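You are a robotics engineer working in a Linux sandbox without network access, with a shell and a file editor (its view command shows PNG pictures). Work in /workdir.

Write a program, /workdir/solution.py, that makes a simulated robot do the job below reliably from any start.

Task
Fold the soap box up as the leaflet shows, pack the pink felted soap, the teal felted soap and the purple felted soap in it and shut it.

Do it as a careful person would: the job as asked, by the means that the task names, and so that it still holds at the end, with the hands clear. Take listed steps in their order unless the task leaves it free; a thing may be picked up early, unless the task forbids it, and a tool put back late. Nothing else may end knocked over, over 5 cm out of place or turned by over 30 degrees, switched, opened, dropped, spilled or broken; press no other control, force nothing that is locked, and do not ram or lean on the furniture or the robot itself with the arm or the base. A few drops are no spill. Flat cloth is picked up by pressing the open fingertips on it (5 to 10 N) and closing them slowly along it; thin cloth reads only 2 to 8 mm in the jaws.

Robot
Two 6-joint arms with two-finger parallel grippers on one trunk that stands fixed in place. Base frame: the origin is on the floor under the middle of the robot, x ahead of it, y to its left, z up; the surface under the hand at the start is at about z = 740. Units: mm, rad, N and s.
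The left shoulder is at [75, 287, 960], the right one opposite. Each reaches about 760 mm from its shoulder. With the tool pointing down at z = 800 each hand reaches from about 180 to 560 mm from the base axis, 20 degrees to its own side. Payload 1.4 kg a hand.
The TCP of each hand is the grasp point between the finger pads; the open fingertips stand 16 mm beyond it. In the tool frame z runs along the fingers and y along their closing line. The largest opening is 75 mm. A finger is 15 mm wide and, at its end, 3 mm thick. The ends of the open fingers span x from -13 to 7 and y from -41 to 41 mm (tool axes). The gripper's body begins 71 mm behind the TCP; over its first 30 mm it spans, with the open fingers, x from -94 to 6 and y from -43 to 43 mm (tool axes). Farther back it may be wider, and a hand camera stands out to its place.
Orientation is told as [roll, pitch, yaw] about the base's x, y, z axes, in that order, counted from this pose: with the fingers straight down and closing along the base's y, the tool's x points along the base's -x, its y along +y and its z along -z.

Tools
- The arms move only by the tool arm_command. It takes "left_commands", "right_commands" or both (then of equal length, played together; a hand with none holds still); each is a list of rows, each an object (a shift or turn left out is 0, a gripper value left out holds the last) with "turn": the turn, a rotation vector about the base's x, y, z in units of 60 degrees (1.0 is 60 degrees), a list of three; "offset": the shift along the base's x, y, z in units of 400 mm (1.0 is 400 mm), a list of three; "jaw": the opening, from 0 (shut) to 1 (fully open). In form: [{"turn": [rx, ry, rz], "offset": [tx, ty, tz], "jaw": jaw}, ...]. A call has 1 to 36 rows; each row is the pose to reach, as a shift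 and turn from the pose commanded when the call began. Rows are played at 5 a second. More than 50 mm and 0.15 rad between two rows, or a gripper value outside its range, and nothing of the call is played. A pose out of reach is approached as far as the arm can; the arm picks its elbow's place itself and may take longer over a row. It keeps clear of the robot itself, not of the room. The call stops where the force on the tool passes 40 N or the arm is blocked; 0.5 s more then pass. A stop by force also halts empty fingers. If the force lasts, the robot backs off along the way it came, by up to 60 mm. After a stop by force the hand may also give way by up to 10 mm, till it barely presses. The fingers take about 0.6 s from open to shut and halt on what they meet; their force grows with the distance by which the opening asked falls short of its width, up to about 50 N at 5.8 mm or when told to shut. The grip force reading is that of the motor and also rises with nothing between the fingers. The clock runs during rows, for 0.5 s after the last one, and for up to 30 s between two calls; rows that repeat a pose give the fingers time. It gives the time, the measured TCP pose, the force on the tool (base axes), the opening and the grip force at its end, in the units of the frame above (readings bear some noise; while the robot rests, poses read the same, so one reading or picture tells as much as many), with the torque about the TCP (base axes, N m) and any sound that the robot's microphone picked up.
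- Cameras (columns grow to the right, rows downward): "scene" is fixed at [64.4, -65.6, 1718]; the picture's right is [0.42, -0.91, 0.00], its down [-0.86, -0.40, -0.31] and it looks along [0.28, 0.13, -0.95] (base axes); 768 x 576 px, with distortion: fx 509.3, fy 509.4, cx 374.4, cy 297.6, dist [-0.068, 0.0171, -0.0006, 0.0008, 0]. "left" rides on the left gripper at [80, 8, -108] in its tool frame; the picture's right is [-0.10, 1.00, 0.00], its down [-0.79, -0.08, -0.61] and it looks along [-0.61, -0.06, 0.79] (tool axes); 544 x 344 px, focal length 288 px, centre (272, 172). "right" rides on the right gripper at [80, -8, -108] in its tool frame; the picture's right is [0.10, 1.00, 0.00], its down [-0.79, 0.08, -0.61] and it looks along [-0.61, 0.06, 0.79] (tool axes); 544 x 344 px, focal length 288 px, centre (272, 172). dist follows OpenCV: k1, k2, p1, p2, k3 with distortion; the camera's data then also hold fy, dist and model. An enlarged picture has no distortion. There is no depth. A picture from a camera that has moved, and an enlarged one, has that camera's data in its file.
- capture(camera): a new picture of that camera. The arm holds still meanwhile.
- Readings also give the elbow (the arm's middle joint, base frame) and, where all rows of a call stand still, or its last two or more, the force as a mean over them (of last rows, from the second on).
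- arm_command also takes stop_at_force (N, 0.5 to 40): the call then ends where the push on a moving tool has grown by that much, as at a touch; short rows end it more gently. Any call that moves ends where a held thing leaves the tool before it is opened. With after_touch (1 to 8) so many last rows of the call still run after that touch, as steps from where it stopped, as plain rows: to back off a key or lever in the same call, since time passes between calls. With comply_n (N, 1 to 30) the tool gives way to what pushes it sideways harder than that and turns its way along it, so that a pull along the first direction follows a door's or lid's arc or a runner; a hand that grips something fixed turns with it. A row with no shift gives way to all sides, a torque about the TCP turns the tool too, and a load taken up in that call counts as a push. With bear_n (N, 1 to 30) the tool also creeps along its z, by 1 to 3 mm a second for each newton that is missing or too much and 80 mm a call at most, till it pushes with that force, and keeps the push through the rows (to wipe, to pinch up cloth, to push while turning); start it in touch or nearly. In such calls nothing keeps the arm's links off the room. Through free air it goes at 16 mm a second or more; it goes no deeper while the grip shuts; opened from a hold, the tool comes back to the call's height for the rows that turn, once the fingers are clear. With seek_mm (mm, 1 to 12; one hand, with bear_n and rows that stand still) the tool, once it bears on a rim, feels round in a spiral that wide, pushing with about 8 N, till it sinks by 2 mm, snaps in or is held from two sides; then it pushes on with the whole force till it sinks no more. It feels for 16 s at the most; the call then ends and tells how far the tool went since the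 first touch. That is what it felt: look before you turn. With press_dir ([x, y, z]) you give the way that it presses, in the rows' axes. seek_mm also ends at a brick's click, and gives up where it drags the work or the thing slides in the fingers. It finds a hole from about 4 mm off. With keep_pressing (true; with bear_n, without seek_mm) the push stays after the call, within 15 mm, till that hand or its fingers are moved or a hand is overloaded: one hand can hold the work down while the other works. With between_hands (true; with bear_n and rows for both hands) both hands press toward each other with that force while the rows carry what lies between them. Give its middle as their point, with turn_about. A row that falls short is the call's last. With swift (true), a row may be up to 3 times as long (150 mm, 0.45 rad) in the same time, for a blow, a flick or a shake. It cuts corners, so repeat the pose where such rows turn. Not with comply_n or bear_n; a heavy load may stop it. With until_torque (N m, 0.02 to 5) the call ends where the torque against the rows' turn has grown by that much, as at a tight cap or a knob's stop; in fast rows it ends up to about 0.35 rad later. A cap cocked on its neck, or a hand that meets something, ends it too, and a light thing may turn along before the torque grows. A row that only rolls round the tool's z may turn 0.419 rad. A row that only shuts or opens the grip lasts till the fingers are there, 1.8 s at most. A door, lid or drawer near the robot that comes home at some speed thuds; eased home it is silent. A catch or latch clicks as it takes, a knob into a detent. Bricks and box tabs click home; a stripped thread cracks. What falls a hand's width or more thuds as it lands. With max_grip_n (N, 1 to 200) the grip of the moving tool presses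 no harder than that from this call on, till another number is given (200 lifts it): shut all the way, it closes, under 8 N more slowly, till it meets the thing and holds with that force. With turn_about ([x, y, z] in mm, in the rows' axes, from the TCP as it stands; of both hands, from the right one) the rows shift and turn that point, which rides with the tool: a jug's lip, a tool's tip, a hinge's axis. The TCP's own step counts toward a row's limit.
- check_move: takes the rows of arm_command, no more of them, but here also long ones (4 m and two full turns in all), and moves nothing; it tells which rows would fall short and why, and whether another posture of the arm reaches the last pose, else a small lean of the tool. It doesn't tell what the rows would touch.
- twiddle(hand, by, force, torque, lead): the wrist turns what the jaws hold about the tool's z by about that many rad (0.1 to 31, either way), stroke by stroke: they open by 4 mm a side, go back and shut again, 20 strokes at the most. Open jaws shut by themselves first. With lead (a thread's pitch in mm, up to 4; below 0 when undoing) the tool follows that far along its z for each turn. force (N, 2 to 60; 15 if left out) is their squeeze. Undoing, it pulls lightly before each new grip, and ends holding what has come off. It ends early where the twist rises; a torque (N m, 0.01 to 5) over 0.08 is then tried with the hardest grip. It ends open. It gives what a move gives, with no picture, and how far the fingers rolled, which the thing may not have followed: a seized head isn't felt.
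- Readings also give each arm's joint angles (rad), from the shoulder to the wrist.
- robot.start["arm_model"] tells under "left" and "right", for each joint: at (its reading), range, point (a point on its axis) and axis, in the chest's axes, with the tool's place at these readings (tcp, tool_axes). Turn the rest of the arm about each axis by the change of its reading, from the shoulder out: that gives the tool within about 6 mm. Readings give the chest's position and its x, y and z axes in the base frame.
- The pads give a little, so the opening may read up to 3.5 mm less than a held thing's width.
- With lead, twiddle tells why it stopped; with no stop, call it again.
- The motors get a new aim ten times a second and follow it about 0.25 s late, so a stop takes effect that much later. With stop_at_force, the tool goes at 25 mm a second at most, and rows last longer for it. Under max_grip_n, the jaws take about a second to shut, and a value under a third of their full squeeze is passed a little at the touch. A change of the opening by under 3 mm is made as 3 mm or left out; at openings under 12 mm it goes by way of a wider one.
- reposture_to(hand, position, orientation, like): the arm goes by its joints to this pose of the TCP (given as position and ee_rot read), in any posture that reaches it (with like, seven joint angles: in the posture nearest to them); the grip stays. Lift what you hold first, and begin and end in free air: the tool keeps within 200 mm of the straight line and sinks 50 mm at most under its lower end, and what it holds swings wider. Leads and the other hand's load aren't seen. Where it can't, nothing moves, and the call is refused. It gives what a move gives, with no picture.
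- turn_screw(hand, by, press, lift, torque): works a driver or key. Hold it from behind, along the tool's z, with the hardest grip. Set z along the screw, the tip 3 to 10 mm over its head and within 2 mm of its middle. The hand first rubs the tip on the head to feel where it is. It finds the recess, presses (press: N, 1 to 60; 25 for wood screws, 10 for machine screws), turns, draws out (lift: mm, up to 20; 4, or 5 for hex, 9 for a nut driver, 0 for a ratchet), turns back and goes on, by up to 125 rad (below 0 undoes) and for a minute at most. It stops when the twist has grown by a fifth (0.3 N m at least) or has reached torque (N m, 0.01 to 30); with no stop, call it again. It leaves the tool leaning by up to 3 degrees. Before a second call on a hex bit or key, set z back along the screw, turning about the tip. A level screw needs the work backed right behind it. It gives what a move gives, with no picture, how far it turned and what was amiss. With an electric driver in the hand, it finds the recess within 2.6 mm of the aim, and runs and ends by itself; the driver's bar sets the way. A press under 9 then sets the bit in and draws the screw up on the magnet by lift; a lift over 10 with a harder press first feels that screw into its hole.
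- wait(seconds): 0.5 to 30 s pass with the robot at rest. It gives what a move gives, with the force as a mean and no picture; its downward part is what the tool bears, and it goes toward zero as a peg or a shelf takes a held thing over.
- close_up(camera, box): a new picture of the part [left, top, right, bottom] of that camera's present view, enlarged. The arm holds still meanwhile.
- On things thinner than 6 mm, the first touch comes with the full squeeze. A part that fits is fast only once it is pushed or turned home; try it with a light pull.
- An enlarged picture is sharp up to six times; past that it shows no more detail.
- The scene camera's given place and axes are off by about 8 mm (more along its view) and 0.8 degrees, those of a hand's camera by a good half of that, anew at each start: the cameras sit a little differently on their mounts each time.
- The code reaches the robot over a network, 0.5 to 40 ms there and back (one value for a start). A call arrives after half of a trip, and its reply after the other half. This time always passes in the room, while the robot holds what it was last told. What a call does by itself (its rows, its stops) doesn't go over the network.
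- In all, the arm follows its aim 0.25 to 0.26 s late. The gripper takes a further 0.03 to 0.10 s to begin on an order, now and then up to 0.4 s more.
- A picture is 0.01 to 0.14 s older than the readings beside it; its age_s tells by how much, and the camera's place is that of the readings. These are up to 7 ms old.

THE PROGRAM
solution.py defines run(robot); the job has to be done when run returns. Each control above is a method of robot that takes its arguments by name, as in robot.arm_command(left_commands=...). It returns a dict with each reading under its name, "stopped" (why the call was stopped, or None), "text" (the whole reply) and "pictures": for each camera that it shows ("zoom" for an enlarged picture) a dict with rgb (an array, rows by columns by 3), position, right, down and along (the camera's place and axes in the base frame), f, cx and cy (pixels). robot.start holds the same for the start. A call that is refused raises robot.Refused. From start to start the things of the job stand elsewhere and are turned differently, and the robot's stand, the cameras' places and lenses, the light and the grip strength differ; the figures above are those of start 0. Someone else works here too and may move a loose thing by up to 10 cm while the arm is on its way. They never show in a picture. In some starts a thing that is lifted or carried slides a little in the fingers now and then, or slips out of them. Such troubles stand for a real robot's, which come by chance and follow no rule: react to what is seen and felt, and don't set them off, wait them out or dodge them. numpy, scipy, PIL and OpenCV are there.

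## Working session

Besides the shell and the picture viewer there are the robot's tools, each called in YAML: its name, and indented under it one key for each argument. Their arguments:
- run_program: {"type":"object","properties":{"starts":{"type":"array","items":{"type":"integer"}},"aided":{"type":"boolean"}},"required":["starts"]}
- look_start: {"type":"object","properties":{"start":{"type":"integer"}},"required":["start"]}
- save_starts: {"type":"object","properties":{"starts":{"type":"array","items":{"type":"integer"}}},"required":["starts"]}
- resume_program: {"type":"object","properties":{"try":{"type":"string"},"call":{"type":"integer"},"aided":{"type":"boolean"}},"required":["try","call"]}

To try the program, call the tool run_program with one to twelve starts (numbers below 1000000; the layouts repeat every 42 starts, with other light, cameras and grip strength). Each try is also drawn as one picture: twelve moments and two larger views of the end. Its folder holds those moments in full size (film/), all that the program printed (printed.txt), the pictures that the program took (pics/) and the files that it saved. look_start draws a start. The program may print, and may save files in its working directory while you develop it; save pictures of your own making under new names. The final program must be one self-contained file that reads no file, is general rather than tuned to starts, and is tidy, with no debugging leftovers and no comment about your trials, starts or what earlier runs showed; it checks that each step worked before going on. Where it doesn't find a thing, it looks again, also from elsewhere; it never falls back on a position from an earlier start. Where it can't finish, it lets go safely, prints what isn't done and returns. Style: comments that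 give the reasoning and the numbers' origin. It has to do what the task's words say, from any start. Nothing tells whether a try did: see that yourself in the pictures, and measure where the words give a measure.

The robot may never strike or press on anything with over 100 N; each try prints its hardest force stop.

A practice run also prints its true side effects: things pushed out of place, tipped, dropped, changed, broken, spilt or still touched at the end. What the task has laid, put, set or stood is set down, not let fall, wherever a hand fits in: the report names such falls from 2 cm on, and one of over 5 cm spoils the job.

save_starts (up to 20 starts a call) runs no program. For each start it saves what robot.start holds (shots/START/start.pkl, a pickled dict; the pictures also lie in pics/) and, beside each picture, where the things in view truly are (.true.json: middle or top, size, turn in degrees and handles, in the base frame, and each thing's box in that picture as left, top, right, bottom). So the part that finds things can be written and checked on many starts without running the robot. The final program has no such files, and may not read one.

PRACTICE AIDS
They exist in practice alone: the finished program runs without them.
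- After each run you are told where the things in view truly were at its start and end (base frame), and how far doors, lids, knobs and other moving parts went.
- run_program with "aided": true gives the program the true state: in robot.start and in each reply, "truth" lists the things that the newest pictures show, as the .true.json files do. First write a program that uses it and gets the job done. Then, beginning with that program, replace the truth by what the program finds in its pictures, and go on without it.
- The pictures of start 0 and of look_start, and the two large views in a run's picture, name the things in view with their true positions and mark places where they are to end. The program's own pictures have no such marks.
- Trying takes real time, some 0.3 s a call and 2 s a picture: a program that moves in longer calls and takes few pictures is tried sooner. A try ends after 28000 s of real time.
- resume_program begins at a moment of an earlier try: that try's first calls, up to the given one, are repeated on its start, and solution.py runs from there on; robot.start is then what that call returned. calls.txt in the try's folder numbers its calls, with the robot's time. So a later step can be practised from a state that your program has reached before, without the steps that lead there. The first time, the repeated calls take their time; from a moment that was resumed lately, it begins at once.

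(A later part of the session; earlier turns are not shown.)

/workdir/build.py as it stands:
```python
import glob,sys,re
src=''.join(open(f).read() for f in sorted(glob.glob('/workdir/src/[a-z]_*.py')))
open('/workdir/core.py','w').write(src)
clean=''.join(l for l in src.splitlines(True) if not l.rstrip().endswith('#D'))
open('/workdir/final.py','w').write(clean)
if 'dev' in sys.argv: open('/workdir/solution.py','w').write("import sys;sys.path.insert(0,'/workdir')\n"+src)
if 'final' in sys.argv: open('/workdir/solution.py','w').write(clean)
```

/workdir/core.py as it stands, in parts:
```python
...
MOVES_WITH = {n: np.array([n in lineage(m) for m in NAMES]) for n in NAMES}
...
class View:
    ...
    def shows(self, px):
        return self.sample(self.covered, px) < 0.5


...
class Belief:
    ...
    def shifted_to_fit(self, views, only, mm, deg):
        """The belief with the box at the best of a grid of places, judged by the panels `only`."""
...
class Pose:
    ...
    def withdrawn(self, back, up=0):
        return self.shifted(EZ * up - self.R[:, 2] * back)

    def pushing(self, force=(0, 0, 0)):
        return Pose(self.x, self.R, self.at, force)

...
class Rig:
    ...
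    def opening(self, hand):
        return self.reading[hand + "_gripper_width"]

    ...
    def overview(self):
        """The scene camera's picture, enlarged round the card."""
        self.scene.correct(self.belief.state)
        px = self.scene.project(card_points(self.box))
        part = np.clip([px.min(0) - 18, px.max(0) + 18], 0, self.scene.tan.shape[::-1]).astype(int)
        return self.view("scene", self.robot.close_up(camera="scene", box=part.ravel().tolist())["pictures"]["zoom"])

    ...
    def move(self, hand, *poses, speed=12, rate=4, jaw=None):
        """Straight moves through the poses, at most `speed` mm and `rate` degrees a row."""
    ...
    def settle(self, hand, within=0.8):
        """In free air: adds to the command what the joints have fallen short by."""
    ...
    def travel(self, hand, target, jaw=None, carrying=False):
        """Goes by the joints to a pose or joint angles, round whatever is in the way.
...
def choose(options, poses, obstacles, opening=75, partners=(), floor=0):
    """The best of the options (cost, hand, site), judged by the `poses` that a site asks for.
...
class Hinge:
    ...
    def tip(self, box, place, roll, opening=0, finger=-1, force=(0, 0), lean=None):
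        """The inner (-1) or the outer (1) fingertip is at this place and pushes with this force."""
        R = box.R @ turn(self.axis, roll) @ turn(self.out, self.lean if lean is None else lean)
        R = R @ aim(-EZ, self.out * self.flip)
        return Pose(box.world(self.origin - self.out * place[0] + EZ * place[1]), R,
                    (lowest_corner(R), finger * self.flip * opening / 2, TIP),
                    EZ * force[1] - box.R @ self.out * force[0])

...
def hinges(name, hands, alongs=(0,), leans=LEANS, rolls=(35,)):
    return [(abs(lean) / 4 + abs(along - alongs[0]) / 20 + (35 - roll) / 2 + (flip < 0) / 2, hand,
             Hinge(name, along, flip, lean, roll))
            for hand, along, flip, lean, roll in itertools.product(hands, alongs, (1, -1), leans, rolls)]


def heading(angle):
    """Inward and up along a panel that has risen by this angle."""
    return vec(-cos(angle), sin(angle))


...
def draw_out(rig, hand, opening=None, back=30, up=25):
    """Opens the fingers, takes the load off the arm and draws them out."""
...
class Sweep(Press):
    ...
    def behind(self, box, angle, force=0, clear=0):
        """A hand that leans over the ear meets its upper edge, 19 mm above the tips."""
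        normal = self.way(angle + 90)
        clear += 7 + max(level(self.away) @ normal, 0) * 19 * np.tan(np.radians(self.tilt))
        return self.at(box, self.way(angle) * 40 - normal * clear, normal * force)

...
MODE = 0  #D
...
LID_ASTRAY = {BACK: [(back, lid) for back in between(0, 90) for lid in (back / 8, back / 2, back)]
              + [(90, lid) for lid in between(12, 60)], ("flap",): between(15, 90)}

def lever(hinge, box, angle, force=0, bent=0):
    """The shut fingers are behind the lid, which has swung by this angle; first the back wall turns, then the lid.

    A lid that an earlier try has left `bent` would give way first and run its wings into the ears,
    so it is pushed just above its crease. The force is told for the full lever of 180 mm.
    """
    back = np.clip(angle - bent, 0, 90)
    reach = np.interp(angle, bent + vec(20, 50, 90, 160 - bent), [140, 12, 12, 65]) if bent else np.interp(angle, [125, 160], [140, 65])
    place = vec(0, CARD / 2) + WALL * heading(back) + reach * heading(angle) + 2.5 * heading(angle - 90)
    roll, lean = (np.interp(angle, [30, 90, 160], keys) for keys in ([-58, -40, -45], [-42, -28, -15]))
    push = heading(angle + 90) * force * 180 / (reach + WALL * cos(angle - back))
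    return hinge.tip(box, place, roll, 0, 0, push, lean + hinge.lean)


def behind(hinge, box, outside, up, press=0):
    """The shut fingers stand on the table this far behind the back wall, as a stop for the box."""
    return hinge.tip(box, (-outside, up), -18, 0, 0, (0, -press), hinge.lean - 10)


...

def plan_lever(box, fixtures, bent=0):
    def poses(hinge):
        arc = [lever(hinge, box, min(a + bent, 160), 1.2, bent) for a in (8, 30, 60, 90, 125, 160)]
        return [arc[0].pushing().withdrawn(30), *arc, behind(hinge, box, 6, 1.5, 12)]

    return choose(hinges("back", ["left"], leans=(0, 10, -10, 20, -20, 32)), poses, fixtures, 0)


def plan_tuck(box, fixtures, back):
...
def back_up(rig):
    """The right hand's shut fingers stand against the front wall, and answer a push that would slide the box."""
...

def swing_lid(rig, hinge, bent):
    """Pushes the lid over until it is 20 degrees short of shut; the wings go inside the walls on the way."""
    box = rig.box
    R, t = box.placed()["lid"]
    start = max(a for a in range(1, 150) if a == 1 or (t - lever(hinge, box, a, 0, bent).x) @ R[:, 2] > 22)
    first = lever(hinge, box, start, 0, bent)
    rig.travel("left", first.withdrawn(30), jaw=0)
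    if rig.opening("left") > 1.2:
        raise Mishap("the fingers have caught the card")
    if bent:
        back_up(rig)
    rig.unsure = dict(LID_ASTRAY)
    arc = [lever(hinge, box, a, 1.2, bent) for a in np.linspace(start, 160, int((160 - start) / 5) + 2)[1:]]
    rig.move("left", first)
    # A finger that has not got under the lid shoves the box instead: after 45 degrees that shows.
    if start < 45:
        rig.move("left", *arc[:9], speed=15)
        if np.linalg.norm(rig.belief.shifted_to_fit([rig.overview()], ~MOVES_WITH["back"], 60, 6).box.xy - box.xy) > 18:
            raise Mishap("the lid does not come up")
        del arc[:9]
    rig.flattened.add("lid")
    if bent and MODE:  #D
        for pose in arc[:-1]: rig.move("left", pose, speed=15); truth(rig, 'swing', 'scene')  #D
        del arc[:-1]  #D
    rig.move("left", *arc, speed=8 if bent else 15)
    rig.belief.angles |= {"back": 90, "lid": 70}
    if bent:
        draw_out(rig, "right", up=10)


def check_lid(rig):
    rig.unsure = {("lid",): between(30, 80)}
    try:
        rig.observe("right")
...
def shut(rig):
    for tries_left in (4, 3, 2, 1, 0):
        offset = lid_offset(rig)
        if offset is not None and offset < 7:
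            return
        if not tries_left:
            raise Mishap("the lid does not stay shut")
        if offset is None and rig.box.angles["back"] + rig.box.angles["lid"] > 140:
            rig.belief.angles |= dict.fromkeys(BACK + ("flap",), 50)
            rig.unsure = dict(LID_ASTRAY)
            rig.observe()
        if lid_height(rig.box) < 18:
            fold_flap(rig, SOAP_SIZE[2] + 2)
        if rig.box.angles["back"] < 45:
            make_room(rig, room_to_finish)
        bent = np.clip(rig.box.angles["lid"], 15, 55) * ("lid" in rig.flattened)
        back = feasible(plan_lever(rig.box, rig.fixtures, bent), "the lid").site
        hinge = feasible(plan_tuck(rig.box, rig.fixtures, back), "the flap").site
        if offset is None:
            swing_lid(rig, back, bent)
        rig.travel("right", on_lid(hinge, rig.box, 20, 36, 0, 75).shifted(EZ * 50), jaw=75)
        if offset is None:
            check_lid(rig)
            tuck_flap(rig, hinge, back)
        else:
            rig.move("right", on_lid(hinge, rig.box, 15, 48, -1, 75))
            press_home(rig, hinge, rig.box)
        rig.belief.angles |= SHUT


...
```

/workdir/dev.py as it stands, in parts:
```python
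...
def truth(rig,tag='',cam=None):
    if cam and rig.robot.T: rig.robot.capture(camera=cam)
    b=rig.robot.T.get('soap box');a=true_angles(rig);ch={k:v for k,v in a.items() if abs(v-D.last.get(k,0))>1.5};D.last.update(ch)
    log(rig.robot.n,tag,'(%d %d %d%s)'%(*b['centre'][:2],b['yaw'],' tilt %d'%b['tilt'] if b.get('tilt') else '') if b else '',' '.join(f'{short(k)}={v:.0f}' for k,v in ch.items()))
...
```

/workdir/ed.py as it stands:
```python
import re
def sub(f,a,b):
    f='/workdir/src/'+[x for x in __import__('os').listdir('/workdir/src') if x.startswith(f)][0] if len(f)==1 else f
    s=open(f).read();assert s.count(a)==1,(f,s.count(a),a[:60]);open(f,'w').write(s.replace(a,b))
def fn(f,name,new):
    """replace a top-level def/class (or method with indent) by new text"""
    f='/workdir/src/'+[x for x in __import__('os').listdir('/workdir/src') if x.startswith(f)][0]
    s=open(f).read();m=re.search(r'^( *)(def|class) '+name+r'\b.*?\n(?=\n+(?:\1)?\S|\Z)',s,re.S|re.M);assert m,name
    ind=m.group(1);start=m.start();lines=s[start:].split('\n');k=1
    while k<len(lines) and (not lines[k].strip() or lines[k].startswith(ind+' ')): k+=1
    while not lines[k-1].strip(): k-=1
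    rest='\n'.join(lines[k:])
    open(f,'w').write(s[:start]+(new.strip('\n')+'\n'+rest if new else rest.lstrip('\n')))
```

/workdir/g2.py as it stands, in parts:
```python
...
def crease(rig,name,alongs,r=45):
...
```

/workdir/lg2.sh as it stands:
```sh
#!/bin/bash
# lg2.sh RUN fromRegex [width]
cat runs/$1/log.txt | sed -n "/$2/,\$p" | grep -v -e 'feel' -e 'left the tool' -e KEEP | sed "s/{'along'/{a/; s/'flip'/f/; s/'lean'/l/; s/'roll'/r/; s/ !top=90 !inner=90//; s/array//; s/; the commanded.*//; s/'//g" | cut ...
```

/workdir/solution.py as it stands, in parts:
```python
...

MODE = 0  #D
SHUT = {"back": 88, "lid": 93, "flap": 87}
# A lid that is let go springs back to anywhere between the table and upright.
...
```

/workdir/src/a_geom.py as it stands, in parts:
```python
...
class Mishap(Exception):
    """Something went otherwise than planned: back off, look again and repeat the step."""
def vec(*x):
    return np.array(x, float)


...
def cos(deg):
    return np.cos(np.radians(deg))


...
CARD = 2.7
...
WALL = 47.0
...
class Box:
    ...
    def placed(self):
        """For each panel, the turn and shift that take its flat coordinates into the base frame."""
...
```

```bash
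cd /workdir && cat > e26.py <<'EOF'
from ed import *
fn('g','lever','''def lever(hinge, box, angle, force=0, bent=0):
    """The shut fingers are behind the lid, which has swung by this angle; first the back wall turns, then the lid.

    A lid that an earlier try has left `bent` would give way first and jam its wings on the ears,
    so it is pushed just above its crease. The force is told for the full lever of 180 mm.
    """
    back = np.clip(angle - bent, 0, 90)
    reach = np.interp(angle, [90 + bent, 160], [6, 65]) if bent else np.interp(angle, [125, 160], [140, 65])
    place = vec(0, CARD / 2) + WALL * heading(back) + reach * heading(angle) + 2.5 * heading(angle - 90)
    roll, lean = (np.interp(angle, [30, 90, 160], keys) for keys in ([-58, -40, -45], [-42, -28, -15]))
    # Near the crease only friction can push across the wall; it bears 35 degrees off the lid's normal.
    way = angle - min(bent, 35) * (65 - reach) / 59
    push = heading(way + 90) * force * 180 / (reach * cos(way - angle) + WALL * cos(way - back))
    return hinge.tip(box, place, roll, 0, 0, push, lean + hinge.lean)
''')
fn('g','plan_lever','''def plan_lever(box, fixtures, bent=0):
    def poses(hinge):
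        arc = [lever(hinge, box, max(a, start), 1.2, bent) for a in (8, 30, 60, 90, 125, 160)]
        return [arc[0].pushing().withdrawn(30), *arc, behind(hinge, box, 6, 1.5, 12)]

    start = box.angles["back"] + bent if bent else 0
    return choose(hinges("back", ["left"], leans=(0, 10, -10, 20, -20, 32)), poses, fixtures, 0)
''')
fn('g','swing_lid','''def swing_lid(rig, hinge, bent):
    """Pushes the lid over until it is 20 degrees short of shut; the wings go inside the walls on the way."""
    box = rig.box
    R, t = box.placed()["lid"]
    start = box.angles["back"] + bent if bent else max(
        a for a in range(1, 150) if a == 1 or (t - lever(hinge, box, a).x) @ R[:, 2] > 22)
    first = lever(hinge, box, start, 0, bent)
    rig.travel("left", first.withdrawn(30), jaw=0)
    if rig.opening("left") > 1.2:
        raise Mishap("the fingers have caught the card")
    if bent:
        back_up(rig)
        rig.settle("left")
    rig.unsure = dict(LID_ASTRAY)
    # A creased wall resists like a spring at first, and with its full force only 30 degrees farther on.
    arc = [lever(hinge, box, a, 1.2 * min(1, (a - start) / 30 if bent else 1), bent)
           for a in np.linspace(start, 160, int((160 - start) / 5) + 2)[1:]]
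    rig.move("left", first)
    # A finger that has not got under the lid shoves the box instead: after 45 degrees that shows.
    if start < 45:
        rig.move("left", *arc[:9], speed=15)
        if np.linalg.norm(rig.belief.shifted_to_fit([rig.overview()], ~MOVES_WITH["back"], 60, 6).box.xy - box.xy) > 18:
            raise Mishap("the lid does not come up")
        del arc[:9]
    rig.flattened.add("lid")
    if bent and MODE:  #D
        for pose in arc[:-1]: rig.move("left", pose, speed=15); truth(rig, 'swing', 'scene')  #D
        del arc[:-1]  #D
    rig.move("left", *arc, speed=8 if bent else 15)
    rig.belief.angles |= {"back": 90, "lid": 70}
    if bent:
        draw_out(rig, "right", up=10)
''')
sub('g','''        bent = np.clip(rig.box.angles["lid"], 15, 55) * ("lid" in rig.flattened)
''','''        standing = "lid" in rig.flattened and rig.box.angles["back"] + rig.box.angles["lid"] > 60
        bent = np.clip(rig.box.angles["lid"], 15, 55) * standing
''')
EOF
python3 e26.py && python3 build.py dev && grep -n "def cos\|def sin" -A2 src/a_geom.py && grep -n "flattened" src/*.py
```

```text
41:def sin(deg):
42-    return np.sin(np.radians(deg))
43-
--
45:def cos(deg):
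46-    return np.cos(np.radians(deg))
47-
src/d_move.py:100:        self.flattened, self.futile, self.clicked, self.fresh = set(), Counter(), False, None
src/f_fold.py:299:        # The ears of a flattened wall meet the card below and are bent outward.
src/f_fold.py:325:        elif goals and (rig.box.angles[name] < enough or name not in rig.flattened):
src/f_fold.py:327:            rig.flattened.add(name)
src/f_fold.py:486:    box, wall, more, down, creased = rig.box, -1.4, 0, 3, "inner" in rig.flattened
src/f_fold.py:522:            rig.flattened.add("inner")
src/g_pack.py:313:    rig.flattened.add("lid")
src/g_pack.py:407:        standing = "lid" in rig.flattened and rig.box.angles["back"] + rig.box.angles["lid"] > 60
```

resume_program:
  try: "102_start55"
  call: 955
  aided: true

```text
start 55: the program ran to its end; ended at 1937 s after 108 calls; force stops 0; side effects: none; picture: runs/110_start55/film.png
truly, at the start (base frame, mm): soap box middle [419.0, 207.0, 741.0], turned 7.0 degrees; pink felted soap middle [362.0, -72.0, 755.0], turned -97.0 degrees; soap box inside top [419.0, 209.0, 743.0], turned 7.0 degrees; teal felted soap middle [446.0, -82.0, 755.0], turned -97.0 degrees; purple felted soap middle [531.0, -92.0, 755.0], turned -97.0 degrees; soap box left side middle [310.0, 193.0, 741.0], turned to 0.0 degrees (shut 90.0, open 0.0); soap box left back ear middle [296.0, 302.0, 741.0], turned to 0.0 degrees (shut 90.0, open 0.0); soap box back wall middle [405.0, 316.0, 741.0], turned to -0.0 degrees (shut 90.0, open 0.0); soap box left front ear middle [325.0, 81.0, 741.0], turned to -0.0 degrees (shut 90.0, open 0.0); soap box left lid wing middle [292.0, 411.0, 741.0], turned to 0.0 degrees (shut 90.0, open 0.0);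 soap box front wall middle [434.0, 98.0, 741.0], turned to -0.0 degrees (shut 90.0, open 0.0); soap box lid middle [392.0, 420.0, 741.0], turned to 0.0 degrees (shut 90.0, open 0.0); soap box wall top middle [437.0, 71.0, 741.0], turned to -0.0 degrees (shut 90.0, open 0.0); soap box right side middle [529.0, 221.0, 741.0], turned to 0.0 degrees (shut 90.0, open 0.0); soap box right back ear middle [515.0, 330.0, 741.0], turned to 0.0 degrees (shut 90.0, open 0.0); soap box inner wall middle [440.0, 45.0, 741.0], turned to 0.0 degrees (shut 90.0, open 0.0)
truly, at the end (base frame, mm): soap box middle [400.0, 221.0, 741.0], turned -5.0 degrees; pink felted soap middle [399.0, 268.0, 754.0], turned -7.0 degrees; soap box inside top [400.0, 222.0, 743.0], turned -5.0 degrees; soap box left back ear middle [347.0, 309.0, 765.0], turned to 89.8 degrees (shut 90.0, open 0.0); soap box back wall middle [408.0, 308.0, 765.0], turned to 87.6 degrees (shut 90.0, open 0.0); soap box left lid wing middle [320.0, 233.0, 767.0], turned to 95.2 degrees (shut 90.0, open 0.0); soap box left side middle [313.0, 229.0, 765.0], turned to 89.6 degrees (shut 90.0, open 0.0); soap box lid middle [400.0, 228.0, 785.0], turned to 94.7 degrees (shut 90.0, open 0.0); soap box right back ear middle [467.0, 298.0, 765.0], turned to 89.7 degrees (shut 90.0, open 0.0); soap box left front ear middle [335.0, 143.0, 765.0], turned to 89.6 degrees (shut 90.0, open 0.0); soap box wall top middle [392.0, 138.0, 789.0], turned to 78.6 degrees (shut 90.0, open 0.0); soap box right lid wing middle [480.0, 218.0, 767.0], turned to 95.6 degrees (shut 90.0, open 0.0)
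truly, parts that move: soap box left side turns from 90 (shut) to 0 (open) degrees: 0 at the start, 0 to 89.6 on the way, 89.6 at the end; soap box left back ear turns from 90 (shut) to 0 (open) degrees: 0 at the start, 0 to 100.8 on the way, 89.8 at the end; soap box back wall turns from 90 (shut) to 0 (open) degrees: -0 at the start, -0 to 90.6 on the way, 87.6 at the end; soap box left front ear turns from 90 (shut) to 0 (open) degrees: -0 at the start, -0 to 89.6 on the way, 89.6 at the end; soap box left lid wing turns from 90 (shut) to 0 (open) degrees: 0 at the start, 0 to 95.7 on the way, 95.2 at the end; soap box front wall turns from 90 (shut) to 0 (open) degrees: -0 at the start, -0 to 89.6 on the way, 89.5 at the end; soap box lid turns from 90 (shut) to 0 (open) degrees: 0 at the start, -0.8 to 94.7 on the way, 94.7 at the end; soap box wall top turns from 90 (shut) to 0 (open) degrees: -0 at the start, -0 to 78.7 on the way, 78.6 at the end
```

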